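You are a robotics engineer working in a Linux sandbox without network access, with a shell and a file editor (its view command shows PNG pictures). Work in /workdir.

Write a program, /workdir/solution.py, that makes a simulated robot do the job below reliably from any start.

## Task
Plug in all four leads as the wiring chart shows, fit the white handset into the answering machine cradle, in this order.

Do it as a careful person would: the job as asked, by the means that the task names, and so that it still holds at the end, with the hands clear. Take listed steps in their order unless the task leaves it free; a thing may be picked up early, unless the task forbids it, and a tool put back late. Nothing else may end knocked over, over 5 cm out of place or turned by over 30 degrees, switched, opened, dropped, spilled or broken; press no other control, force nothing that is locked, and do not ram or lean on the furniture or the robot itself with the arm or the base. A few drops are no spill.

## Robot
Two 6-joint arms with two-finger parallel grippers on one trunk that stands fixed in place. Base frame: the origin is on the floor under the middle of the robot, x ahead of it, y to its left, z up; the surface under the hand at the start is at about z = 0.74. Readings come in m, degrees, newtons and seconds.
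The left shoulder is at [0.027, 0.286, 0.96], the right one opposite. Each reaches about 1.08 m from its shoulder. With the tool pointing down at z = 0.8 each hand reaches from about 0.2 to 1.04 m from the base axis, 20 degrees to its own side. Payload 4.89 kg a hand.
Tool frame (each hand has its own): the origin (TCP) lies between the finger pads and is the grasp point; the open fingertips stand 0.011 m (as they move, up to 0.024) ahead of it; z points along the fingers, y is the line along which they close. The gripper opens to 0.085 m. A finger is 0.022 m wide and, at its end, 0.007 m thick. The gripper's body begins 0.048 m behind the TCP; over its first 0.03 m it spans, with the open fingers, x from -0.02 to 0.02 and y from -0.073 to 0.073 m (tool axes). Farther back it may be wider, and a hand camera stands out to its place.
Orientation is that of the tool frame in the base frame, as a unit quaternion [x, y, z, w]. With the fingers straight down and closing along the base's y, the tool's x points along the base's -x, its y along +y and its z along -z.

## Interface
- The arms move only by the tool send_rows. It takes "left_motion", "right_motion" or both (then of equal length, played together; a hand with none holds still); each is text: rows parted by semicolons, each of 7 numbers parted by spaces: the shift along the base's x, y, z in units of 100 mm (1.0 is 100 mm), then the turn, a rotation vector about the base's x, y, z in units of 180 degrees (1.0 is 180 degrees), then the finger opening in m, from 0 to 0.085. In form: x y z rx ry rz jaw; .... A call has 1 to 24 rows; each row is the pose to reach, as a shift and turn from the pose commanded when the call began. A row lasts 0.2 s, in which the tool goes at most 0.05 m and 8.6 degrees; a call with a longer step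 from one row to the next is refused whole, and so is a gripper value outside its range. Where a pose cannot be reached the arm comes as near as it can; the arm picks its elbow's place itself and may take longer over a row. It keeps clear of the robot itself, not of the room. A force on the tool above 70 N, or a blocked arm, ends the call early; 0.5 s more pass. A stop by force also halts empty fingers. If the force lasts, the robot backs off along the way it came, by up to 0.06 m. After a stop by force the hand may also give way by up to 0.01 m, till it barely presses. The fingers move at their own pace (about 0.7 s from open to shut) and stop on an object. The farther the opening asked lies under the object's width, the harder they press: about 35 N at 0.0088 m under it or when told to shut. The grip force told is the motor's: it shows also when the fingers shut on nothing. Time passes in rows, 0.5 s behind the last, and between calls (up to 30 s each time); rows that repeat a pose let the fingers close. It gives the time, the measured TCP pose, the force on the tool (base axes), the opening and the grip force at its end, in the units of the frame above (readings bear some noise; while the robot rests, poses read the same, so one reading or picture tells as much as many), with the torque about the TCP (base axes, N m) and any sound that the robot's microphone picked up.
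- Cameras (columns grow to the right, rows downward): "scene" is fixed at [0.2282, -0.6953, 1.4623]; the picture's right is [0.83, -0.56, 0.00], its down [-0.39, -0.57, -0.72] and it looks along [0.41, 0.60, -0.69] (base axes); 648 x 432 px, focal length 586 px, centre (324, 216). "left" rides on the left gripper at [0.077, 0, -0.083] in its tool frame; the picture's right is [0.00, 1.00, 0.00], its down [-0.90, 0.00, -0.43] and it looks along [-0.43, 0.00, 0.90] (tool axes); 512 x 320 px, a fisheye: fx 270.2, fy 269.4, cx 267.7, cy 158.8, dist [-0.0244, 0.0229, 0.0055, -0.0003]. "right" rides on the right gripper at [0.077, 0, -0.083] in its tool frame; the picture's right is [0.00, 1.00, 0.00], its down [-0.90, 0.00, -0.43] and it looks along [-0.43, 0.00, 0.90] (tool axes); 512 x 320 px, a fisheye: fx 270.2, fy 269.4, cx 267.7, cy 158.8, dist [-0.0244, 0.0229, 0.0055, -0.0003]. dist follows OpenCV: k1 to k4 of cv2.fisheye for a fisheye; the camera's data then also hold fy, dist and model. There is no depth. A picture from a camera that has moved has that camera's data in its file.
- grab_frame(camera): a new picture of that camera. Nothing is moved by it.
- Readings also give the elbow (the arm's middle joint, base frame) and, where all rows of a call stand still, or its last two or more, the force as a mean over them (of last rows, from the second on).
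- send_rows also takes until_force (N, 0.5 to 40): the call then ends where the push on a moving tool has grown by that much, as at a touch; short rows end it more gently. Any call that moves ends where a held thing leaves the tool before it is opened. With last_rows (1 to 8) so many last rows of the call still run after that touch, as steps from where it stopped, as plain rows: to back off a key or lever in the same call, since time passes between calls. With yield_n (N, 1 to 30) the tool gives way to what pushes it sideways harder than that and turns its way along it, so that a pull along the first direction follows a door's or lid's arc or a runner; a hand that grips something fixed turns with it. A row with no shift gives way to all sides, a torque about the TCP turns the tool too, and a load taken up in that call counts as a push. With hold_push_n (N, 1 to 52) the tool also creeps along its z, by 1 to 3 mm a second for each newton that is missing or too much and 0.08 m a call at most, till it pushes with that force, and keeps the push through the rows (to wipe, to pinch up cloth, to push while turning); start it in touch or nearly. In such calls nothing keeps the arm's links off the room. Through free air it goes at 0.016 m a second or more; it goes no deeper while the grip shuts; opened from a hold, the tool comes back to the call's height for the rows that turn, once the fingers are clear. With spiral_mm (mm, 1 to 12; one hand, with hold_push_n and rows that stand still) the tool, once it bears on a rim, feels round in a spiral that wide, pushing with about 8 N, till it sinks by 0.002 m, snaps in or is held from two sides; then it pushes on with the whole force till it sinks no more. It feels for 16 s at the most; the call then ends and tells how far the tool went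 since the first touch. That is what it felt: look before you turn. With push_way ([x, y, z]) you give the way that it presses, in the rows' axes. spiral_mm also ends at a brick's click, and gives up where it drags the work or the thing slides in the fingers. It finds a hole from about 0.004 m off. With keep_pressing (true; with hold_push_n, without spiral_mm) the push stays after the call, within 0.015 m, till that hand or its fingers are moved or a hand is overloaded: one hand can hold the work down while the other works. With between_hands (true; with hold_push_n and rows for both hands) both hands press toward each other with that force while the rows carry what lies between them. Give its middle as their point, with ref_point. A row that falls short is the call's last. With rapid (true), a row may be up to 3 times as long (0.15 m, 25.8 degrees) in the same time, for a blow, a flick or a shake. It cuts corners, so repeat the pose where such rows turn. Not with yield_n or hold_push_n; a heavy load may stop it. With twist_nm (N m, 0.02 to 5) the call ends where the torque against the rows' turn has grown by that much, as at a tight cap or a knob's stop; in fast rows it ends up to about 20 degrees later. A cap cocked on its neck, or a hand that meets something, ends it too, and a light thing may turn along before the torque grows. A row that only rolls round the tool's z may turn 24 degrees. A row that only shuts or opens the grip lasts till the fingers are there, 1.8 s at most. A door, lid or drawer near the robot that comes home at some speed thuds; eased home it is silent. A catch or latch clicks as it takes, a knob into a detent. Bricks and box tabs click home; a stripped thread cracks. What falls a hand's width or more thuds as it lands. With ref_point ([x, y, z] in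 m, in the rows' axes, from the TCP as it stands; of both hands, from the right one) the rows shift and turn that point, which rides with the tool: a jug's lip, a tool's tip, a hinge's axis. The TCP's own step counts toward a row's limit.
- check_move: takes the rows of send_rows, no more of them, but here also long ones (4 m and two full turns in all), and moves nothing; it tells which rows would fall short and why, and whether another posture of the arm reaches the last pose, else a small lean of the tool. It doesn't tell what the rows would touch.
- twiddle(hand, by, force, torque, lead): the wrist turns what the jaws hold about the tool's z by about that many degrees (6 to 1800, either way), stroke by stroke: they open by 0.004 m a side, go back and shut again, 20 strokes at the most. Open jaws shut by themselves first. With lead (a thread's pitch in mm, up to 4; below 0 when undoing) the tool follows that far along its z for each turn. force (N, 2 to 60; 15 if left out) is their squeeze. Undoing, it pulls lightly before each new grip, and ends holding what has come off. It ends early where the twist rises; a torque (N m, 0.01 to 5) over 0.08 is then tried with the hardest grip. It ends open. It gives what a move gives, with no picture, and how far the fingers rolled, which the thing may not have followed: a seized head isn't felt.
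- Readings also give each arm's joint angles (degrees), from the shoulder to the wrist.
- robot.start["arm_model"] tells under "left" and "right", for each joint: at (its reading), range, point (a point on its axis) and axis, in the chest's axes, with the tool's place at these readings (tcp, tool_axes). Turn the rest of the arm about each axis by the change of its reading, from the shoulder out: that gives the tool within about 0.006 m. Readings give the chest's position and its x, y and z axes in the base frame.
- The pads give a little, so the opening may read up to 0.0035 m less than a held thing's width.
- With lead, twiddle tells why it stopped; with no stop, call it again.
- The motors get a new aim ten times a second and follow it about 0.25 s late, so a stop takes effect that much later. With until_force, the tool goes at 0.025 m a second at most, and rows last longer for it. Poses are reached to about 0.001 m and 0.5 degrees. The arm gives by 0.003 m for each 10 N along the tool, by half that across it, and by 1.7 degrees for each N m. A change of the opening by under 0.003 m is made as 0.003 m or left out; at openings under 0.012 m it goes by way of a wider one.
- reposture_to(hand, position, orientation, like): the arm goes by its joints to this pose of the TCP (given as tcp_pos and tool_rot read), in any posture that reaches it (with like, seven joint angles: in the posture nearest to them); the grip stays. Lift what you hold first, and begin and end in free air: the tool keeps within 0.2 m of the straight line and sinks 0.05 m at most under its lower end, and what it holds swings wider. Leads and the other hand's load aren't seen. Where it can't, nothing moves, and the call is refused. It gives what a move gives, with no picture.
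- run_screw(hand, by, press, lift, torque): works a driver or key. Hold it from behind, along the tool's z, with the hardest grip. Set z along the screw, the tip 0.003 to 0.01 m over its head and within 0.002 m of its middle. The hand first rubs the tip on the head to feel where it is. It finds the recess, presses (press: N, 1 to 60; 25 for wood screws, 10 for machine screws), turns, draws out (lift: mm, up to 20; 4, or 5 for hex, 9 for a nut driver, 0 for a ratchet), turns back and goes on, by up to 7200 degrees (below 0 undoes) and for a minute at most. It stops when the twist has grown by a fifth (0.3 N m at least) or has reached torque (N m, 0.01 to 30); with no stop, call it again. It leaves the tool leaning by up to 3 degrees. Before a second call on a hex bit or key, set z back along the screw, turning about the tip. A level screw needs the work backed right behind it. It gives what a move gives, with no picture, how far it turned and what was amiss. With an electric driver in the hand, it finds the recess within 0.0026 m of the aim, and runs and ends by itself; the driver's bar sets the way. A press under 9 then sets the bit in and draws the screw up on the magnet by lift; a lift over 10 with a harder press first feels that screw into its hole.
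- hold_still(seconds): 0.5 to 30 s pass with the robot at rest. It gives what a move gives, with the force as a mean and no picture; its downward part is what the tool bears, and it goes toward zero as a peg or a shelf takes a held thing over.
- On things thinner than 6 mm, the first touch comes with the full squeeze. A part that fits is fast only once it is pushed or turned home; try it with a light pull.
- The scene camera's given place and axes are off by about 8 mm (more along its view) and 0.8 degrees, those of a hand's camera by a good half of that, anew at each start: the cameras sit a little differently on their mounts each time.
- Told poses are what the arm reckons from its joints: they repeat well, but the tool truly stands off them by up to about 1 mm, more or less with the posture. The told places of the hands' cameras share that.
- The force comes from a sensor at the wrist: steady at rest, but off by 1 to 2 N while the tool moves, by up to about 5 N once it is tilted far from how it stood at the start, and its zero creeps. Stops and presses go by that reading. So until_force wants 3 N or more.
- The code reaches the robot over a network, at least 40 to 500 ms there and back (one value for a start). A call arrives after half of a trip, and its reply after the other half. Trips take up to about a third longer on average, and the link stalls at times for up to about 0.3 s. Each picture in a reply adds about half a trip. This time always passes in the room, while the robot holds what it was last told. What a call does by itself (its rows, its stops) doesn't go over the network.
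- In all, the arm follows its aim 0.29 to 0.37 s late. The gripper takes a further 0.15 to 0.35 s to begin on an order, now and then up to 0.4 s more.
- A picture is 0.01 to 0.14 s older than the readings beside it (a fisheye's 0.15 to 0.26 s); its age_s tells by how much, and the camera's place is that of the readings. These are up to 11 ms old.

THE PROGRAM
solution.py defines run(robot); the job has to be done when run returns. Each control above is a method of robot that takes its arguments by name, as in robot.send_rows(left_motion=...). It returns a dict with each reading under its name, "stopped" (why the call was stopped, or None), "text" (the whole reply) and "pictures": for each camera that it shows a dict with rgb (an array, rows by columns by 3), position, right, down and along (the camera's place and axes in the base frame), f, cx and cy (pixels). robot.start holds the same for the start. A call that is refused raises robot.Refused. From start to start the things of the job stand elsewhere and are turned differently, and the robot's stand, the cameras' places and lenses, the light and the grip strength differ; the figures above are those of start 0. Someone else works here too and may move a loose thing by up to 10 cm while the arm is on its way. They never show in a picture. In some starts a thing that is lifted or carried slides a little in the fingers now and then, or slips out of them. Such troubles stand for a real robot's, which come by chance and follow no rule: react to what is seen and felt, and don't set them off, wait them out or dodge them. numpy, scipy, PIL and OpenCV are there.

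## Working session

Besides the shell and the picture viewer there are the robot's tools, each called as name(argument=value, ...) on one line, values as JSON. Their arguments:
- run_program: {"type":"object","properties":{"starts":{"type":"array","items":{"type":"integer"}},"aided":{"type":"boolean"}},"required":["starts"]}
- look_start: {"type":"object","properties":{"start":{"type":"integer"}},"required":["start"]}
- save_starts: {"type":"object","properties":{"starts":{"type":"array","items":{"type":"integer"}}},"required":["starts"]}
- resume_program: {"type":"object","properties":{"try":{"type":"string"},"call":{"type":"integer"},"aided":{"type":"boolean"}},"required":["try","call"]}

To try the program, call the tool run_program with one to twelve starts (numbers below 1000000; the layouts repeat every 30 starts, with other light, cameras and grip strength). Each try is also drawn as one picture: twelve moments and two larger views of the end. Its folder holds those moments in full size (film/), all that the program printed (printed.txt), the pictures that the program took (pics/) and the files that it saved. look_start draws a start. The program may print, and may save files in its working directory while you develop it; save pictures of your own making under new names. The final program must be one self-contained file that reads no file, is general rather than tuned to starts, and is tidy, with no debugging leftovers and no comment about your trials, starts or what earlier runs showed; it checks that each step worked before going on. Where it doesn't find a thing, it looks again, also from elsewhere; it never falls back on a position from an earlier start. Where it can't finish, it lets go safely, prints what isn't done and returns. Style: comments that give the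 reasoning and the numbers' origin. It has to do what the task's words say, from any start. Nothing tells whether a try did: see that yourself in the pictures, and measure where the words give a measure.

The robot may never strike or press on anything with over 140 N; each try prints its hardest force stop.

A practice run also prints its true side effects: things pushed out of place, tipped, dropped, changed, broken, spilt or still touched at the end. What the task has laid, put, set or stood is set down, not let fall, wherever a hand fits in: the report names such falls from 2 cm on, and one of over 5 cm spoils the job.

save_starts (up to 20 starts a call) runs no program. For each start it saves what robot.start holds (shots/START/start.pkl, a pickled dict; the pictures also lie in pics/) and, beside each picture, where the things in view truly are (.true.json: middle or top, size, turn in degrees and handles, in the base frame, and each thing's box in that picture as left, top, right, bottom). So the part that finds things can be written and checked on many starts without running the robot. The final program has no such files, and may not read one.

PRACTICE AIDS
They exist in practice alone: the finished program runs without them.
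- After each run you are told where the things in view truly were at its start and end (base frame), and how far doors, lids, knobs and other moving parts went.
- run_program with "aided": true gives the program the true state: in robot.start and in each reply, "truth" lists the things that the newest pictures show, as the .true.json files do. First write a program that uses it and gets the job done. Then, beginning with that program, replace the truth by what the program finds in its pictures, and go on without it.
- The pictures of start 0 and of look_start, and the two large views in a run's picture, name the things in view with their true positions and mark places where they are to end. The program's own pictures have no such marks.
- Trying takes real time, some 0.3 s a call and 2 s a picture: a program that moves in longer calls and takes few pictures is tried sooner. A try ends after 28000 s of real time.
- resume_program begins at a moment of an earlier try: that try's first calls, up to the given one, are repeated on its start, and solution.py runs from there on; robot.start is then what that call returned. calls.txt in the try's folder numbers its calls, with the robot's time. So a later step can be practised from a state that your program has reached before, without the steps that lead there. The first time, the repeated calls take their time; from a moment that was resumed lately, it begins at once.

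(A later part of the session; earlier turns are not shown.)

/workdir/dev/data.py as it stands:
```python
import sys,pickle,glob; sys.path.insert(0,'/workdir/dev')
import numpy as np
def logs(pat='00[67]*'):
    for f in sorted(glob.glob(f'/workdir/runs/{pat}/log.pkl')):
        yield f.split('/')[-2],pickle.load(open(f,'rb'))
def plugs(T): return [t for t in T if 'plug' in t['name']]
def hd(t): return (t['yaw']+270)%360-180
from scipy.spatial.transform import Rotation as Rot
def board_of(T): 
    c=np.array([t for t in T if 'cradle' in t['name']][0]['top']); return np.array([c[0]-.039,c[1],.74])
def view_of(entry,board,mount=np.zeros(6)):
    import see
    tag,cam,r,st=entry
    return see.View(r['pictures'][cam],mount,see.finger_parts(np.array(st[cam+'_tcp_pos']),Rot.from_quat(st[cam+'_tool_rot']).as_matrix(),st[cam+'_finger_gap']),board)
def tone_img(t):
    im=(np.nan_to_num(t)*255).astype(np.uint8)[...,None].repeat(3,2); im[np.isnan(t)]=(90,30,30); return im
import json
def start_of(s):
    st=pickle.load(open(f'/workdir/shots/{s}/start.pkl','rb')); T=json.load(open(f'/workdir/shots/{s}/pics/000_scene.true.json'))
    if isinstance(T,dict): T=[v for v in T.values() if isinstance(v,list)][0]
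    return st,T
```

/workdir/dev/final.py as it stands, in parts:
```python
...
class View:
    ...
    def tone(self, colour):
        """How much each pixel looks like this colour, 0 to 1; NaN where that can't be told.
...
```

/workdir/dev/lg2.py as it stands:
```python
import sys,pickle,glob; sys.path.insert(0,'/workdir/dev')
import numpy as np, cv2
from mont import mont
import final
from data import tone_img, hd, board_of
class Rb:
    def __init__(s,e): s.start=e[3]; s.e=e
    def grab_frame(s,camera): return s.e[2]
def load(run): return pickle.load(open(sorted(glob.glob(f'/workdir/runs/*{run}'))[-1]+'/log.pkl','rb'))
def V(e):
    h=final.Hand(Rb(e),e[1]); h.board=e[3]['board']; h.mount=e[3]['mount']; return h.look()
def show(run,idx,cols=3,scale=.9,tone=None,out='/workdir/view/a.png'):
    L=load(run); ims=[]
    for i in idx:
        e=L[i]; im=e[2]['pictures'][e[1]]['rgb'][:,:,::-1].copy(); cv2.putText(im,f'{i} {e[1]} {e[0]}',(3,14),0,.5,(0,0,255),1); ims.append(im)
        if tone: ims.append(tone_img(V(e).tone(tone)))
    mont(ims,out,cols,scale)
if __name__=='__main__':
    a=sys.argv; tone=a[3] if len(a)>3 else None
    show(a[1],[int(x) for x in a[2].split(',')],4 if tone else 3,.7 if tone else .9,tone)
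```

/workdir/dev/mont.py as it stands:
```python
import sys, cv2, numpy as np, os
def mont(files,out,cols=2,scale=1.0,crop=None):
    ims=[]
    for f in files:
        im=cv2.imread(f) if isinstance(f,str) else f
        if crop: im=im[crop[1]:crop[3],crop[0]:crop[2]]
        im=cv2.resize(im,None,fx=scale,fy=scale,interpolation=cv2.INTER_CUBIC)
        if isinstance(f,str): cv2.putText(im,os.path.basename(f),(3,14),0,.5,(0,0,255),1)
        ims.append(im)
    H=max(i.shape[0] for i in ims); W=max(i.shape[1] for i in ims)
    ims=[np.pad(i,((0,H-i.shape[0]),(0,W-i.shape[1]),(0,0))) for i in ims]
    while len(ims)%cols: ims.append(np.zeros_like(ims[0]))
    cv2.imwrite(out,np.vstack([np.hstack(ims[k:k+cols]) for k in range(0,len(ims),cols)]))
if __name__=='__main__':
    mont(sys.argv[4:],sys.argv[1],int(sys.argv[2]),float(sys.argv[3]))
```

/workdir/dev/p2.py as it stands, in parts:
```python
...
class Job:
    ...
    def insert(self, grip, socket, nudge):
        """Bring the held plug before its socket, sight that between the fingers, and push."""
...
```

run_program(starts=[122,151,153,159,161,163,166,168,171,174,177,179], aided=true)

```text
start 122: the program ran to its end; ended at 641 s after 301 calls; force stops 0; side effects: none; picture: runs/017_start122/film.png
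truly, at the start (base frame, m): grey lead middle [0.352, 0.325, 0.743]; grey plug middle [0.456, 0.361, 0.746], turned -90.0 degrees; grey plug middle [0.456, 0.289, 0.746], turned -90.0 degrees; green lead middle [0.371, -0.055, 0.743]; green plug middle [0.469, 0.015, 0.746], turned -66.0 degrees; green plug middle [0.471, -0.066, 0.746], turned -69.0 degrees; black lead middle [0.43, 0.241, 0.743]; black plug middle [0.54, 0.226, 0.746], turned -122.0 degrees; black plug middle [0.503, 0.165, 0.746], turned -122.0 degrees; black lead middle [0.44, -0.139, 0.743]; black plug middle [0.544, -0.1, 0.746], turned -83.0 degrees; black plug middle [0.54, -0.171, 0.746], turned -90.0 degrees; white handset middle [0.525, -0.386, 0.814], turned 89.0 degrees; answering machine cradle top [0.659, -0.05, 0.824], turned -90.0 degrees
truly, at the end (base frame, m): grey lead middle [0.508, 0.277, 0.766]; grey plug middle [0.607, 0.34, 0.788], turned -90.0 degrees; grey plug middle [0.607, 0.215, 0.788], turned -90.0 degrees; green lead middle [0.515, 0.053, 0.765]; green plug middle [0.607, 0.145, 0.788], turned -90.0 degrees; green plug middle [0.607, -0.038, 0.788], turned -90.0 degrees; black lead middle [0.544, -0.07, 0.78]; black plug middle [0.605, 0.074, 0.788], turned -90.0 degrees; black plug middle [0.605, -0.215, 0.788], turned -91.0 degrees; black lead middle [0.515, -0.193, 0.764]; black plug middle [0.605, -0.102, 0.788], turned -90.0 degrees; black plug middle [0.605, -0.285, 0.788], turned -90.0 degrees; white handset middle [0.658, -0.051, 0.898], turned -90.0 degrees; answering machine cradle top [0.659, -0.05, 0.824], turned -90.0 degrees
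All leads and the handset are in.
real 747 cpu 19 sim 640.9 pics 73 {'grasp_plug': 10, 'insert': 8, 'lay_plug': 2, 'park': 1, 'cradle': 1} []

start 151: the program ran to its end; ended at 652 s after 279 calls; force stops 0; side effects: none; picture: runs/017_start151/film.png
truly, at the start (base frame, m): grey lead middle [0.479, 0.371, 0.743]; grey plug middle [0.584, 0.406, 0.746], turned -91.0 degrees; grey plug middle [0.583, 0.334, 0.746], turned -91.0 degrees; green lead middle [0.524, 0.005, 0.743]; green plug middle [0.635, 0.002, 0.746], turned -111.0 degrees; green plug middle [0.609, -0.065, 0.746], turned -111.0 degrees; black lead middle [0.497, 0.148, 0.743]; black plug middle [0.603, 0.172, 0.746], turned -97.0 degrees; black plug middle [0.594, 0.101, 0.746], turned -97.0 degrees; black lead middle [0.472, -0.224, 0.743]; black plug middle [0.577, -0.196, 0.746], turned -95.0 degrees; black plug middle [0.571, -0.268, 0.746], turned -95.0 degrees; white handset middle [0.48, -0.35, 0.814], turned -22.0 degrees; answering machine cradle top [0.73, -0.05, 0.824], turned -90.0 degrees
truly, at the end (base frame, m): grey lead middle [0.579, 0.277, 0.765]; grey plug middle [0.678, 0.339, 0.787], turned -90.0 degrees; grey plug middle [0.678, 0.214, 0.788], turned -90.0 degrees; green lead middle [0.585, 0.052, 0.765]; green plug middle [0.678, 0.144, 0.788], turned -89.0 degrees; green plug middle [0.678, -0.039, 0.788], turned -90.0 degrees; black lead middle [0.615, -0.07, 0.78]; black plug middle [0.676, 0.075, 0.788], turned -90.0 degrees; black plug middle [0.676, -0.215, 0.788], turned -91.0 degrees; black lead middle [0.585, -0.194, 0.764]; black plug middle [0.676, -0.103, 0.788], turned -90.0 degrees; black plug middle [0.676, -0.285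, 0.788], turned -90.0 degrees; white handset middle [0.73, -0.05, 0.898], turned -90.0 degrees; answering machine cradle top [0.73, -0.05, 0.824], turned -90.0 degrees
All leads and the handset are in.
real 722 cpu 18 sim 651.6 pics 68 {'grasp_plug': 9, 'insert': 8, 'lay_plug': 1, 'park': 1, 'cradle': 1} []

start 153: the program ran to its end; ended at 701 s after 300 calls; force stops 0; side effects: none; picture: runs/017_start153/film.png
truly, at the start (base frame, m): grey lead middle [0.454, 0.424, 0.742]; grey plug middle [0.555, 0.468, 0.746], turned -85.0 degrees; grey plug middle [0.561, 0.396, 0.746], turned -85.0 degrees; green lead middle [0.498, 0.153, 0.743]; green plug middle [0.608, 0.15, 0.746], turned -110.0 degrees; green plug middle [0.583, 0.082, 0.746], turned -110.0 degrees; black lead middle [0.562, 0.311, 0.743]; black plug middle [0.655, 0.366, 0.746], turned -79.0 degrees; black plug middle [0.669, 0.295, 0.746], turned -79.0 degrees; black lead middle [0.46, -0.048, 0.743]; black plug middle [0.568, -0.064, 0.746], turned -118.0 degrees; black plug middle [0.534, -0.127, 0.746], turned -118.0 degrees; white handset middle [0.591, -0.211, 0.814], turned -175.0 degrees; answering machine cradle top [0.765, 0.056, 0.824], turned -90.0 degrees
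truly, at the end (base frame, m): grey lead middle [0.614, 0.383, 0.766]; grey plug middle [0.713, 0.446, 0.788], turned -90.0 degrees; grey plug middle [0.713, 0.321, 0.788], turned -90.0 degrees; green lead middle [0.621, 0.159, 0.765]; green plug middle [0.713, 0.25, 0.788], turned -90.0 degrees; green plug middle [0.713, 0.067, 0.788], turned -90.0 degrees; black lead middle [0.65, 0.036, 0.78]; black plug middle [0.711, 0.18, 0.788], turned -89.0 degrees; black plug middle [0.711, -0.109, 0.788], turned -91.0 degrees; black lead middle [0.621, -0.088, 0.765]; black plug middle [0.711, 0.003, 0.787], turned -90.0 degrees; black plug middle [0.711, -0.179, 0.788], turned -90.0 degrees; white handset middle [0.765, 0.057, 0.898], turned -90.0 degrees; answering machine cradle top [0.765, 0.056, 0.824], turned -90.0 degrees
All leads and the handset are in.
real 779 cpu 19 sim 700.5 pics 76 {'grasp_plug': 9, 'insert': 8, 'lay_plug': 1, 'park': 1, 'cradle': 2} ['267:cradle:stopped in row 5 (right hand): the held thing left the tool']

start 159: the program ran to its end; ended at 572 s after 279 calls; force stops 0; side effects: none; picture: runs/017_start159/film.png
truly, at the start (base frame, m): grey lead middle [0.486, 0.282, 0.743]; grey plug middle [0.596, 0.276, 0.746], turned -112.0 degrees; grey plug middle [0.569, 0.209, 0.746], turned -112.0 degrees; green lead middle [0.489, -0.085, 0.743]; green plug middle [0.598, -0.107, 0.746], turned -120.0 degrees; green plug middle [0.561, -0.169, 0.746], turned -120.0 degrees; black lead middle [0.479, 0.063, 0.743]; black plug middle [0.585, 0.039, 0.746], turned -122.0 degrees; black plug middle [0.547, -0.022, 0.746], turned -122.0 degrees; black lead middle [0.511, -0.321, 0.743]; black plug middle [0.59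, -0.247, 0.746], turned -67.0 degrees; black plug middle [0.619, -0.313, 0.746], turned -67.0 degrees; white handset middle [0.528, -0.484, 0.814], turned 10.0 degrees; answering machine cradle top [0.73, -0.121, 0.824], turned -90.0 degrees
truly, at the end (base frame, m): grey lead middle [0.579, 0.206, 0.765]; grey plug middle [0.678, 0.269, 0.788], turned -90.0 degrees; grey plug middle [0.678, 0.144, 0.788], turned -90.0 degrees; green lead middle [0.585, -0.018, 0.765]; green plug middle [0.678, 0.074, 0.788], turned -89.0 degrees; green plug middle [0.678, -0.109, 0.788], turned -90.0 degrees; black lead middle [0.615, -0.141, 0.78]; black plug middle [0.676, 0.004, 0.788], turned -90.0 degrees; black plug middle [0.676, -0.286, 0.788], turned -91.0 degrees; black lead middle [0.586, -0.264, 0.765]; black plug middle [0.676, -0.173, 0.788], turned -90.0 degrees; black plug middle [0.676, -0.356, 0.788], turned -90.0 degrees; white handset middle [0.73, -0.121, 0.898], turned -90.0 degrees; answering machine cradle top [0.73, -0.121, 0.824], turned -90.0 degrees
All leads and the handset are in.
real 663 cpu 18 sim 571.6 pics 68 {'grasp_plug': 9, 'insert': 8, 'lay_plug': 1, 'park': 1, 'cradle': 1} []

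start 161: the program ran to its end; ended at 565 s after 277 calls; force stops 0; side effects: none; picture: runs/017_start161/film.png
truly, at the start (base frame, m): grey lead middle [0.512, 0.519, 0.743]; grey plug middle [0.622, 0.511, 0.746], turned -113.0 degrees; grey plug middle [0.594, 0.445, 0.746], turned -113.0 degrees; green lead middle [0.515, 0.152, 0.743]; green plug middle [0.624, 0.173, 0.746], turned -98.0 degrees; green plug middle [0.613, 0.102, 0.746], turned -98.0 degrees; black lead middle [0.591, 0.317, 0.743]; black plug middle [0.689, 0.364, 0.746], turned -84.0 degrees; black plug middle [0.697, 0.293, 0.746], turned -84.0 degrees; black lead middle [0.559, -0.086, 0.743]; black plug middle [0.663, -0.054, 0.746], turned -92.0 degrees; black plug middle [0.66, -0.126, 0.746], turned -92.0 degrees; white handset middle [0.682, -0.238, 0.814], turned -142.0 degrees; answering machine cradle top [0.8, 0.091, 0.824], turned -90.0 degrees
truly, at the end (base frame, m): grey lead middle [0.65, 0.418, 0.766]; grey plug middle [0.749, 0.481, 0.788], turned -90.0 degrees; grey plug middle [0.749, 0.356, 0.788], turned -90.0 degrees; green lead middle [0.656, 0.194, 0.765]; green plug middle [0.748, 0.286, 0.788], turned -90.0 degrees; green plug middle [0.748, 0.103, 0.788], turned -90.0 degrees; black lead middle [0.685, 0.072, 0.78]; black plug middle [0.747, 0.216, 0.788], turned -90.0 degrees; black plug middle [0.747, -0.074, 0.788], turned -91.0 degrees; black lead middle [0.656, -0.052, 0.765]; black plug middle [0.747, 0.039, 0.788], turned -90.0 degrees; black plug middle [0.747, -0.144, 0.787], turned -90.0 degrees; white handset middle [0.8, 0.091, 0.898], turned -90.0 degrees; answering machine cradle top [0.8, 0.091, 0.824],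 turned -90.0 degrees
All leads and the handset are in.
real 657 cpu 16 sim 565.0 pics 69 {'grasp_plug': 9, 'insert': 8, 'lay_plug': 1, 'park': 1, 'cradle': 1} []

start 163: the program ran to its end; ended at 539 s after 279 calls; force stops 0; side effects: none; picture: runs/017_start163/film.png
truly, at the start (base frame, m): grey lead middle [0.514, 0.242, 0.743]; grey plug middle [0.608, 0.3, 0.746], turned -77.0 degrees; grey plug middle [0.623, 0.23, 0.746], turned -77.0 degrees; green lead middle [0.556, -0.07, 0.743]; green plug middle [0.636, 0.006, 0.746], turned -65.0 degrees; green plug middle [0.666, -0.06, 0.746], turned -65.0 degrees; black lead middle [0.572, 0.098, 0.743]; black plug middle [0.676, 0.131, 0.746], turned -92.0 degrees; black plug middle [0.674, 0.059, 0.746], turned -92.0 degrees; black lead middle [0.597, -0.248, 0.743]; black plug middle [0.672, -0.17, 0.746], turned -63.0 degrees; black plug middle [0.705, -0.234, 0.746], turned -63.0 degrees; white handset middle [0.698, -0.369, 0.814], turned -160.0 degrees; answering machine cradle top [0.8, -0.05, 0.824], turned -90.0 degrees
truly, at the end (base frame, m): grey lead middle [0.65, 0.277, 0.766]; grey plug middle [0.748, 0.34, 0.788], turned -90.0 degrees; grey plug middle [0.748, 0.214, 0.788], turned -90.0 degrees; green lead middle [0.656, 0.052, 0.765]; green plug middle [0.748, 0.144, 0.788], turned -90.0 degrees; green plug middle [0.748, -0.039, 0.788], turned -90.0 degrees; black lead middle [0.686, -0.07, 0.78]; black plug middle [0.747, 0.075, 0.788], turned -90.0 degrees; black plug middle [0.747, -0.215, 0.788], turned -91.0 degrees; black lead middle [0.656, -0.194, 0.764]; black plug middle [0.747, -0.103, 0.788], turned -90.0 degrees; black plug middle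 [0.746, -0.286, 0.788], turned -90.0 degrees; white handset middle [0.8, -0.051, 0.898], turned -90.0 degrees; answering machine cradle top [0.8, -0.05, 0.824], turned -90.0 degrees
All leads and the handset are in.
real 636 cpu 17 sim 539.0 pics 68 {'grasp_plug': 9, 'insert': 8, 'lay_plug': 1, 'park': 1, 'cradle': 1} []

start 166: the program ran to its end; ended at 609 s after 279 calls; force stops 0; side effects: none; picture: runs/017_start166/film.png
truly, at the start (base frame, m): grey lead middle [0.66, 0.303, 0.743]; grey plug middle [0.746, 0.373, 0.746], turned -70.0 degrees; grey plug middle [0.771, 0.305, 0.746], turned -70.0 degrees; green lead middle [0.633, -0.095, 0.743]; green plug middle [0.722, -0.03, 0.746], turned -73.0 degrees; green plug middle [0.743, -0.099, 0.746], turned -73.0 degrees; black lead middle [0.62, 0.119, 0.743]; black plug middle [0.728, 0.133, 0.746], turned -102.0 degrees; black plug middle [0.714, 0.063, 0.746], turned -102.0 degrees; black lead middle [0.546, -0.208, 0.742]; black plug middle [0.636, -0.148, 0.746], turned -76.0 degrees; black plug middle [0.654, -0.217, 0.746], turned -76.0 degrees; white handset middle [0.639, -0.342, 0.814], turned 62.0 degrees; answering machine cradle top [0.871, -0.051, 0.824], turned -90.0 degrees
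truly, at the end (base frame, m): grey lead middle [0.72, 0.277, 0.765]; grey plug middle [0.819, 0.34, 0.788], turned -90.0 degrees; grey plug middle [0.819, 0.214, 0.788], turned -90.0 degrees; green lead middle [0.727, 0.052, 0.765]; green plug middle [0.819, 0.144, 0.788], turned -90.0 degrees; green plug middle [0.819, -0.039, 0.788], turned -90.0 degrees; black lead middle [0.756, -0.07, 0.78]; black plug middle [0.817, 0.074, 0.788], turned -90.0 degrees; black plug middle [0.817, -0.215, 0.788], turned -91.0 degrees; black lead middle [0.727, -0.194, 0.765]; black plug middle [0.817, -0.102, 0.788], turned -90.0 degrees; black plug middle [0.817, -0.285, 0.788], turned -90.0 degrees; white handset middle [0.871, -0.051, 0.898], turned -90.0 degrees; answering machine cradle top [0.871, -0.051, 0.824], turned -90.0 degrees
All leads and the handset are in.
real 691 cpu 18 sim 608.8 pics 68 {'grasp_plug': 9, 'insert': 8, 'lay_plug': 1, 'park': 1, 'cradle': 1} []

start 168: the program ran to its end; ended at 553 s after 279 calls; force stops 0; side effects: none; picture: runs/017_start168/film.png
truly, at the start (base frame, m): grey lead middle [0.532, 0.28, 0.743]; grey plug middle [0.641, 0.271, 0.746], turned -114.0 degrees; grey plug middle [0.612, 0.205, 0.746], turned -114.0 degrees; green lead middle [0.557, -0.09, 0.743]; green plug middle [0.664, -0.064, 0.746], turned -96.0 degrees; green plug middle [0.657, -0.136, 0.746], turned -96.0 degrees; black lead middle [0.526, 0.044, 0.743]; black plug middle [0.617, 0.104, 0.746], turned -76.0 degrees; black plug middle [0.634, 0.034, 0.746], turned -76.0 degrees; black lead middle [0.509, -0.25, 0.743]; black plug middle [0.61, -0.208, 0.746], turned -87.0 degrees; black plug middle [0.614, -0.28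, 0.746], turned -87.0 degrees; white handset middle [0.598, -0.432, 0.814], turned 134.0 degrees; answering machine cradle top [0.8, -0.121, 0.824], turned -90.0 degrees
truly, at the end (base frame, m): grey lead middle [0.65, 0.206, 0.765]; grey plug middle [0.748, 0.269, 0.788], turned -90.0 degrees; grey plug middle [0.748, 0.144, 0.788], turned -90.0 degrees; green lead middle [0.656, -0.018, 0.765]; green plug middle [0.748, 0.074, 0.788], turned -90.0 degrees; green plug middle [0.748, -0.109, 0.788], turned -90.0 degrees; black lead middle [0.685, -0.141, 0.78]; black plug middle [0.747, 0.004, 0.788], turned -90.0 degrees; black plug middle [0.747, -0.286, 0.788], turned -91.0 degrees; black lead middle [0.656, -0.264, 0.764]; black plug middle [0.747, -0.173, 0.788], turned -90.0 degrees; black plug middle [0.747, -0.356, 0.788], turned -90.0 degrees; white handset middle [0.8, -0.121, 0.898], turned -90.0 degrees; answering machine cradle top [0.8, -0.121, 0.824], turned -90.0 degrees
All leads and the handset are in.
real 640 cpu 17 sim 552.9 pics 69 {'grasp_plug': 9, 'insert': 8, 'lay_plug': 1, 'park': 1, 'cradle': 1} []

start 171: the program ran to its end; ended at 598 s after 283 calls; force stops 0; side effects: none; picture: runs/017_start171/film.png
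truly, at the start (base frame, m): grey lead middle [0.685, 0.392, 0.743]; grey plug middle [0.794, 0.382, 0.746], turned -114.0 degrees; grey plug middle [0.765, 0.316, 0.746], turned -114.0 degrees; green lead middle [0.659, -0.004, 0.743]; green plug middle [0.761, 0.04, 0.746], turned -86.0 degrees; green plug middle [0.766, -0.032, 0.746], turned -86.0 degrees; black lead middle [0.612, 0.154, 0.743]; black plug middle [0.718, 0.181, 0.746], turned -95.0 degrees; black plug middle [0.711, 0.109, 0.746], turned -95.0 degrees; black lead middle [0.62, -0.127, 0.743]; black plug middle [0.718, -0.08, 0.746], turned -83.0 degrees; black plug middle [0.726, -0.151, 0.746], turned -83.0 degrees; white handset middle [0.831, -0.304, 0.814], turned -127.0 degrees; answering machine cradle top [0.907, -0.015, 0.824], turned -90.0 degrees
truly, at the end (base frame, m): grey lead middle [0.756, 0.312, 0.765]; grey plug middle [0.854, 0.375, 0.788], turned -90.0 degrees; grey plug middle [0.854, 0.25, 0.788], turned -90.0 degrees; green lead middle [0.762, 0.088, 0.765]; green plug middle [0.854, 0.18, 0.788], turned -90.0 degrees; green plug middle [0.854, -0.003, 0.788], turned -90.0 degrees; black lead middle [0.792, -0.035, 0.78]; black plug middle [0.853, 0.11, 0.788], turned -91.0 degrees; black plug middle [0.853, -0.18, 0.788], turned -91.0 degrees; black lead middle [0.762, -0.158, 0.764]; black plug middle [0.853, -0.067, 0.788], turned -90.0 degrees; black plug middle [0.853, -0.25, 0.788], turned -90.0 degrees; white handset middle [0.906, -0.016, 0.898], turned -90.0 degrees; answering machine cradle top [0.907, -0.015, 0.824], turned -90.0 degrees
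All leads and the handset are in.
real 666 cpu 17 sim 598.0 pics 70 {'grasp_plug': 9, 'insert': 8, 'lay_plug': 1, 'park': 1, 'cradle': 1} []

start 174: the program ran to its end; ended at 602 s after 280 calls; force stops 0; side effects: none; picture: runs/017_start174/film.png
truly, at the start (base frame, m): grey lead middle [0.702, 0.401, 0.743]; grey plug middle [0.811, 0.381, 0.746], turned -120.0 degrees; grey plug middle [0.775, 0.318, 0.746], turned -120.0 degrees; green lead middle [0.705, -0.036, 0.743]; green plug middle [0.815, -0.038, 0.746], turned -110.0 degrees; green plug middle [0.79, -0.106, 0.746], turned -110.0 degrees; black lead middle [0.677, 0.188, 0.743]; black plug middle [0.783, 0.166, 0.746], turned -122.0 degrees; black plug middle [0.746, 0.104, 0.746], turned -122.0 degrees; black lead middle [0.699, -0.261, 0.743]; black plug middle [0.78, -0.19, 0.746], turned -67.0 degrees; black plug middle [0.809, -0.256, 0.746], turned -67.0 degrees; white handset middle [0.701, -0.326, 0.814], turned 100.0 degrees; answering machine cradle top [0.942, -0.051, 0.824], turned -90.0 degrees
truly, at the end (base frame, m): grey lead middle [0.791, 0.277, 0.766]; grey plug middle [0.89, 0.339, 0.788], turned -90.0 degrees; grey plug middle [0.89, 0.214, 0.788], turned -90.0 degrees; green lead middle [0.798, 0.052, 0.765]; green plug middle [0.89, 0.144, 0.788], turned -90.0 degrees; green plug middle [0.89, -0.039, 0.788], turned -90.0 degrees; black lead middle [0.827, -0.07, 0.78]; black plug middle [0.888, 0.075, 0.788], turned -90.0 degrees; black plug middle [0.888, -0.215, 0.788], turned -91.0 degrees; black lead middle [0.798, -0.192, 0.765]; black plug middle [0.888, -0.103, 0.788], turned -90.0 degrees; black plug middle [0.888, -0.285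, 0.788], turned -90.0 degrees; white handset middle [0.942, -0.052, 0.898], turned -90.0 degrees; answering machine cradle top [0.942, -0.051, 0.824], turned -90.0 degrees
All leads and the handset are in.
real 690 cpu 18 sim 601.8 pics 68 {'grasp_plug': 9, 'insert': 8, 'lay_plug': 1, 'park': 1, 'cradle': 1} []

start 177: the program ran to its end; ended at 532 s after 277 calls; force stops 0; side effects: none; picture: runs/017_start177/film.png
truly, at the start (base frame, m): grey lead middle [0.566, 0.241, 0.743]; grey plug middle [0.667, 0.286, 0.746], turned -85.0 degrees; grey plug middle [0.673, 0.214, 0.746], turned -85.0 degrees; green lead middle [0.579, -0.149, 0.743]; green plug middle [0.673, -0.091, 0.746], turned -77.0 degrees; green plug middle [0.689, -0.162, 0.746], turned -77.0 degrees; black lead middle [0.557, -0.006, 0.743]; black plug middle [0.646, 0.055, 0.746], turned -75.0 degrees; black plug middle [0.665, -0.015, 0.746], turned -75.0 degrees; black lead middle [0.554, -0.278, 0.743]; black plug middle [0.654, -0.235, 0.746], turned -86.0 degrees; black plug middle [0.659, -0.307, 0.746], turned -86.0 degrees; white handset middle [0.722, -0.476, 0.814], turned -4.0 degrees; answering machine cradle top [0.836, -0.157, 0.824], turned -90.0 degrees
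truly, at the end (base frame, m): grey lead middle [0.685, 0.171, 0.766]; grey plug middle [0.784, 0.233, 0.788], turned -90.0 degrees; grey plug middle [0.784, 0.108, 0.788], turned -90.0 degrees; green lead middle [0.692, -0.053, 0.765]; green plug middle [0.784, 0.039, 0.788], turned -90.0 degrees; green plug middle [0.784, -0.145, 0.788], turned -90.0 degrees; black lead middle [0.721, -0.176, 0.779]; black plug middle [0.782, -0.031, 0.787], turned -91.0 degrees; black plug middle [0.782, -0.321, 0.788], turned -91.0 degrees; black lead middle [0.691, -0.3, 0.764]; black plug middle [0.782, -0.209, 0.787], turned -90.0 degrees; black plug middle [0.782, -0.391, 0.787], turned -90.0 degrees; white handset middle [0.836, -0.157, 0.898], turned -90.0 degrees; answering machine cradle top [0.836, -0.157, 0.824], turned -90.0 degrees
All leads and the handset are in.
real 631 cpu 17 sim 532.3 pics 68 {'grasp_plug': 9, 'insert': 8, 'lay_plug': 1, 'park': 1, 'cradle': 1} []

start 179: the program ran to its end; ended at 4061 s after 1880 calls; force stops 0; side effects: none; picture: runs/017_start179/film.png
truly, at the start (base frame, m): grey lead middle [0.577, 0.227, 0.743]; grey plug middle [0.675, 0.278, 0.746], turned -82.0 degrees; grey plug middle [0.686, 0.207, 0.746], turned -82.0 degrees; green lead middle [0.559, -0.093, 0.743]; green plug middle [0.668, -0.082, 0.746], turned -104.0 degrees; green plug middle [0.652, -0.152, 0.746], turned -104.0 degrees; black lead middle [0.605, 0.086, 0.743]; black plug middle [0.713, 0.073, 0.746], turned -116.0 degrees; black plug middle [0.681, 0.009, 0.746], turned -116.0 degrees; black lead middle [0.591, -0.238, 0.743]; black plug middle [0.7, -0.236, 0.746], turned -108.0 degrees; black plug middle [0.677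, -0.304, 0.746], turned -108.0 degrees; white handset middle [0.759, -0.22, 0.814], turned 131.0 degrees; answering machine cradle top [0.836, -0.157, 0.824], turned -90.0 degrees
truly, at the end (base frame, m): grey lead middle [0.685, 0.171, 0.766]; grey plug middle [0.784, 0.234, 0.788], turned -90.0 degrees; grey plug middle [0.784, 0.108, 0.788], turned -90.0 degrees; green lead middle [0.691, -0.052, 0.767]; green plug middle [0.784, 0.039, 0.788], turned -90.0 degrees; green plug middle [0.783, -0.144, 0.788], turned -92.0 degrees; black lead middle [0.594, 0.133, 0.743]; black plug middle [0.712, 0.074, 0.746], turned -127.0 degrees; black plug middle [0.579, 0.025, 0.746], turned -155.0 degrees; black lead middle [0.679, -0.325, 0.755]; black plug middle [0.76, -0.219, 0.749], turned -61.0 degrees; black plug middle [0.782, -0.391, 0.788], turned -91.0 degrees; white handset middle [0.778, -0.176, 0.814], turned 90.0 degrees; answering machine cradle top [0.836, -0.157, 0.824], turned -90.0 degrees
Not done: no plug is home in router 12 V; no plug is home in machine 6 V; no plug is home in battery 12 V; the handset is not in its cradle
real 3523 cpu 92 sim 4060.9 pics 443 {'grasp_plug': 113, 'insert': 25, 'lay_plug': 21, 'park': 0, 'cradle': 0} []
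```

```bash
cd /workdir; sed -n 1,75p runs/017_start179/trace.txt | cut -c1-200; ls runs/017_start179 runs/*start29* runs/*start59* runs/*start89* 2>/dev/null | head -40; grep -m1 -o 'whi([^)]*)' runs/013_start89/trace.txt
```

```text
      T T gre(-0.122,0.435,0.746,8,90) gre(-0.111,0.364,0.746,8,90) grn(-0.129,0.075,0.746,-14,90) grn(-0.145,0.005,0.746,-14,90) bla(-0.084,0.230,0.746,-26,90) bla(-0.116,0.166,0.746,-26,90) bla(-0.0
    c1 t2.4 r retire [ 0.3299 -0.4792  1.1   ] 0 0 F [0.8, 0.5, 0.7] gap 0.085 
    c2 t4.8 l find_board [0.62   0.1998 1.0802] -0 30 F [0.9, 0.0, -1.8] gap 0.085 
    c3 pic0 find_board
<< find [blue(0.8509,0.0290,0,s0.87)]
>> calibrate [left,0.24]
    c4 t7.6 l calibrate [-0.2004  0.2702  0.9498] -0 35 F [1.1, -0.6, -0.9] gap 0.085 
    c5 pic1 calibrate
    c6 t10.6 l calibrate [-0.1005  0.3402  0.9298] -35 20 F [1.1, -0.5, -1.2] gap 0.085 
    c7 pic2 calibrate
    c8 t13.4 l calibrate [-0.1301  0.2399  0.9301] -0 20 F [0.6, 0.1, -1.5] gap 0.085 
    c9 pic3 calibrate
    c10 t16.2 l calibrate [-0.1003  0.1398  0.9298] 35 20 F [0.5, -1.1, -0.9] gap 0.085 
    c11 pic4 calibrate
    c12 t19.0 l calibrate [-0.0396  0.2404  0.9303] -0 8 F [0.9, -0.3, -0.1] gap 0.085 
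    c13 pic5 calibrate
    c14 t21.4 l calibrate [-0.08    0.2099  1.    ] -0 10 F [0.8, -0.3, -0.9] gap 0.085 
    c15 pic6 calibrate
    c16 t24.0 l calibrate [-0.08    0.2099  0.9999] -0 10 F [0.8, -0.2, -1.1] gap 0.0 
    c17 pic7 calibrate
<< calibrate None
>> calibrate [right,-0.1]
    c18 t29.6 l retire [-0.4657  0.6361  1.0998] 0 0 F [0.4, -0.5, 0.0] gap 0.0 
    c19 t32.9 r calibrate [-0.1997 -0.0696  0.9494] -0 35 F [-0.3, -0.6, 1.1] gap 0.085 
    c20 pic8 calibrate
    c21 t35.9 r calibrate [-0.1001  0.0001  0.9297] -35 20 F [0.7, -0.5, -0.3] gap 0.085 
    c22 pic9 calibrate
    c23 t38.6 r calibrate [-0.1299 -0.1001  0.9301] 0 20 F [0.2, -0.6, 0.6] gap 0.085 
    c24 pic10 calibrate
    c25 t41.4 r calibrate [-0.1    -0.2007  0.9301] 35 20 F [0.7, 0.8, 1.3] gap 0.085 
    c26 pic11 calibrate
    c27 t44.2 r calibrate [-0.0396 -0.0994  0.9297] 0 8 F [0.4, -0.1, 0.2] gap 0.085 
    c28 pic12 calibrate
    c29 t46.6 r calibrate [-0.08   -0.1298  1.0001] 0 10 F [1.2, -0.5, -0.1] gap 0.085 
    c30 pic13 calibrate
    c31 t49.2 r calibrate [-0.0798 -0.1298  1.0001] 0 10 F [1.2, -0.4, -0.2] gap 0.0 
    c32 pic14 calibrate
<< calibrate None
>> ready_handset []
>> find_handset []
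    c33 t54.3 r spot_handset [-0.1653 -0.33    1.0004] -0 -0 F [-0.1, 0.0, 0.3] gap 0.085 
    c34 pic15 spot_handset
<< find []
<< find []
<< find []
<< spot_handset None
    c35 t56.9 r spot_handset [-0.1946 -0.4204  1.0003] -0 -0 F [0.3, 0.1, -0.9] gap 0.085 
    c36 pic16 spot_handset
<< find []
<< find []
<< find []
<< spot_handset None
    c37 t59.5 r spot_handset [-0.0246 -0.38    0.9997] -0 -0 F [-0.2, 0.7, 0.2] gap 0.085 
    c38 pic17 spot_handset
<< find []
<< find []
<< find []
<< spot_handset None
    c39 t62.6 r spot_handset [-0.0656 -0.1502  1.0002] -0 -0 F [0.5, 0.2, 0.3] gap 0.085 
    c40 pic18 spot_handset
<< find []
<< find []
<< find [edge(-0.0184,-0.0008,74,s0.39)]
<< spot_handset None
    c41 t65.4 r spot_handset [-0.1948 -0.1504  0.9996] -0 0 F [-0.2, 0.2, 1.0] gap 0.085 
    c42 pic19 spot_handset
<< find []
<< find []
<< find []
<< spot_handset None
    c43 t69.3 r spot_handset [ 0.1049 -0.4203  1.0003] -0 0 F [0.0, -0.7, -0.1] gap 0.085 
    c44 pic20 spot_handset
<< find []
<< find []
<< find []
runs/010_start59:
calls.txt
film.png
log.pkl
printed.txt
solution.py
trace.txt

runs/013_start89:
calls.txt
film.png
log.pkl
printed.txt
solution.py
trace.txt

runs/017_start179:
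calls.txt
film
film.png
log.pkl
pics
printed.txt
solution.py
trace.txt
whi(-0.038,-0.063,0.814,-139,0)
```

View /workdir/runs/017_start179/film.png

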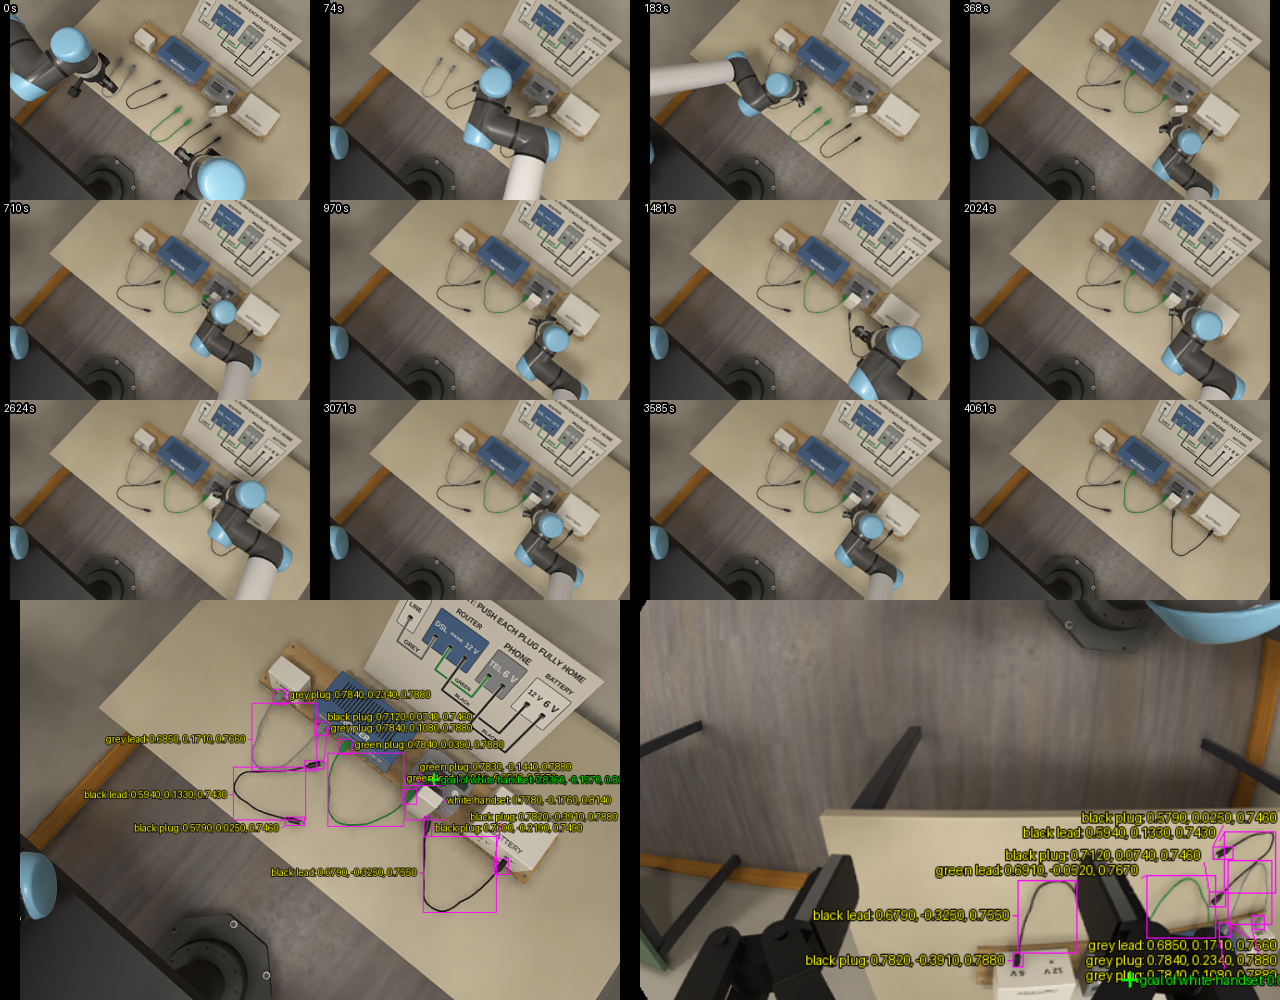

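```bash
cd /workdir; sed -n 76,92p runs/017_start179/trace.txt | cut -c1-160; grep -A40 -m1 '>> find_handset' runs/013_start89/trace.txt | grep -E 'spot_handset' | cut -c1-120; python - <<'E'
import sys; sys.path.insert(0,'/workdir/dev')
from lg2 import *
ims=[]
for run,idx in (('017_start179',[18,19,21,10]),('013_start89',[18,19])):
    L=load(run)
    for i in idx:
        e=L[i]; im=e[2]['pictures'][e[1]]['rgb'][:,:,::-1].copy(); cv2.putText(im,f'{run} {i} {e[0]}',(3,14),0,.5,(0,0,255),1); ims+= [im,tone_img(V(e).tone('white'))]
mont(ims,'/workdir/view/a.png',4,.75)
E
```

```text
<< spot_handset None
    c45 t74.0 r spot_handset [-0.1656  0.1001  1.0001] -0 0 F [0.6, -0.1, 0.8] gap 0.085 
    c46 pic21 spot_handset
<< find []
<< find []
<< find []
<< spot_handset None
    c47 t76.8 r spot_handset [-0.1649  0.3003  0.9997] -0 0 F [0.8, 0.3, -0.5] gap 0.085 
    c48 pic22 spot_handset
<< find []
<< find []
<< find []
<< spot_handset None
<< find_handset None
<< ready_handset None
>> connect [LINE]
>> loose_plugs [LINE,2]
    c33 t57.4 r spot_handset [-0.165  -0.3302  0.9995] 0 -0 F [0.4, 0.2, 0.0] gap 0.0851 
    c34 pic15 spot_handset
<< spot_handset None
    c35 t60.1 r spot_handset [-0.195  -0.4203  1.0003] -0 0 F [0.0, 0.0, -0.7] gap 0.0851 
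    c36 pic16 spot_handset
<< spot_handset None
    c37 t63.0 r spot_handset [-0.0248 -0.38    0.9996] 0 0 F [0.2, -0.1, -0.1] gap 0.0851 
    c38 pic17 spot_handset
<< spot_handset None
    c39 t66.3 r spot_handset [-0.0646 -0.15    1.0005] 0 0 F [0.1, 0.2, 0.2] gap 0.0851 
    c40 pic18 spot_handset
<< spot_handset edge(-0.0115,-0.0100,66,s0.66)
    c41 t69.5 r spot_handset [ 0.0426 -0.0096  1.    ] 0 0 F [0.0, -0.3, -0.1] gap 0.0851 
    c42 pic19 spot_handset
<< spot_handset stand(-0.0379,-0.0646,42,s0.80)
    c43 t72.2 r spot_handset [ 0.017  -0.0648  1.0001] 0 0 F [0.2, -0.3, -0.1] gap 0.0851 
    c44 pic20 spot_handset
<< spot_handset stand(-0.0377,-0.0636,41,s0.99)Traceback (most recent call last):
  File "<stdin>", line 7, in <module>
  File "/workdir/dev/final.py", line 219, in tone
    valid = self.unhidden if colour == "blue" else self.bare
                                                   ^^^^^^^^^
    val = self.func(instance)
  File "/workdir/dev/final.py", line 199, in bare
    hits = (self.place + self.rays * steps - self.board)[..., :2]
            ~~~~~~~~~~~~~~~~~~~~~~~~~~~~~~~^~~~~~~~~~~~
TypeError: unsupported operand type(s) for -: 'float' and 'NoneType'
```

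View /workdir/view/a.png

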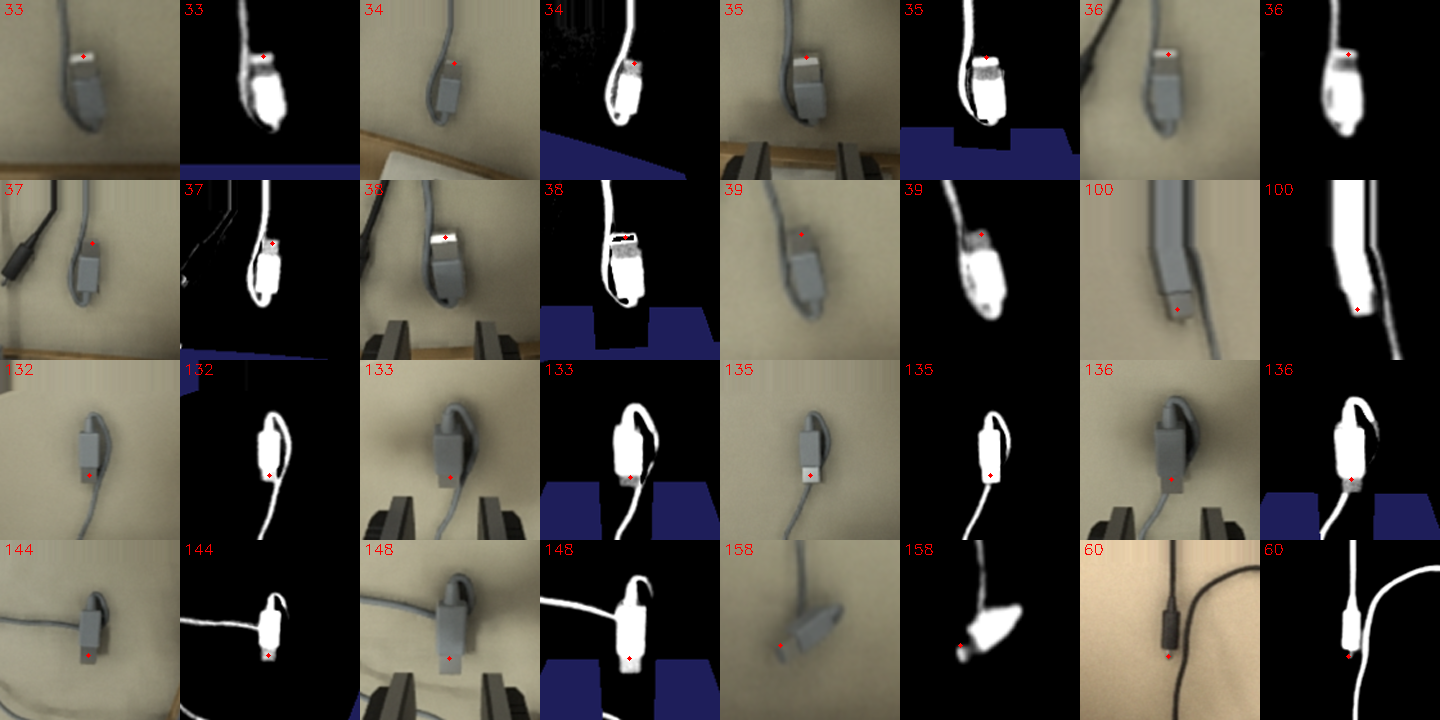

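```bash
cd /workdir; python - <<'E'
import sys; sys.path.insert(0,'/workdir/dev')
from lg2 import *
ims=[]
for run,idx in (('017_start179',[18,19,21]),('013_start89',[18,19,20])):
    L=load(run)
    for i in idx:
        e=L[i]; im=e[2]['pictures'][e[1]]['rgb'][:,:,::-1].copy(); cv2.putText(im,f'{run} {i} {e[0]}',(3,14),0,.5,(0,0,255),1); ims+= [im,tone_img(V(e).tone('white'))]
mont(ims,'/workdir/view/a.png',4,.75)
E
for d in runs/01[0-7]*; do echo "$(( ${d##*start} % 30 )) $(grep -m1 -o 'whi([^)]*)' $d/trace.txt)"; done | sort -n | awk '!s[$1]++' | tr '\n' ' '
```

```text
0 whi(-0.208,-0.381,0.814,57,0) 1 whi(-0.211,-0.300,0.814,68,0) 2 whi(-0.095,-0.336,0.814,179,0) 3 whi(-0.135,-0.267,0.814,-85,0) 4 whi(-0.215,-0.351,0.814,71,0) 5 whi(-0.206,-0.288,0.814,-65,0) 6 whi(-0.148,-0.384,0.814,-74,0) 7 whi(-0.061,-0.287,0.814,-72,0) 8 whi(-0.163,-0.297,0.814,79,0) 9 whi(-0.163,-0.363,0.814,100,0) 10 whi(-0.085,-0.282,0.814,153,0) 11 whi(-0.079,-0.329,0.814,-52,0) 12 whi(-0.143,-0.340,0.814,161,0) 13 whi(-0.063,-0.319,0.814,-70,0) 14 whi(-0.137,-0.282,0.814,39,0) 15 whi(-0.081,-0.409,0.814,6,0) 16 whi(-0.193,-0.291,0.814,152,0) 17 whi(-0.165,-0.329,0.814,57,0) 18 whi(-0.163,-0.311,0.814,-136,0) 19 whi(0.020,-0.371,0.814,-109,0) 20 whi(-0.055,-0.351,0.814,160,0) 21 whi(-0.037,-0.289,0.814,-37,0) 22 whi(0.028,-0.408,0.814,122,0) 23 whi(-0.095,-0.359,0.814,-141,0) 24 whi(-0.202,-0.275,0.814,-170,0) 25 whi(-0.040,-0.252,0.814,-95,0) 26 whi(0.041,-0.363,0.814,150,0) 27 whi(-0.075,-0.319,0.814,86,0) 28 whi(-0.045,-0.248,0.814,-22,0) 29 whi(-0.038,-0.063,0.814,-139,0) 
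```

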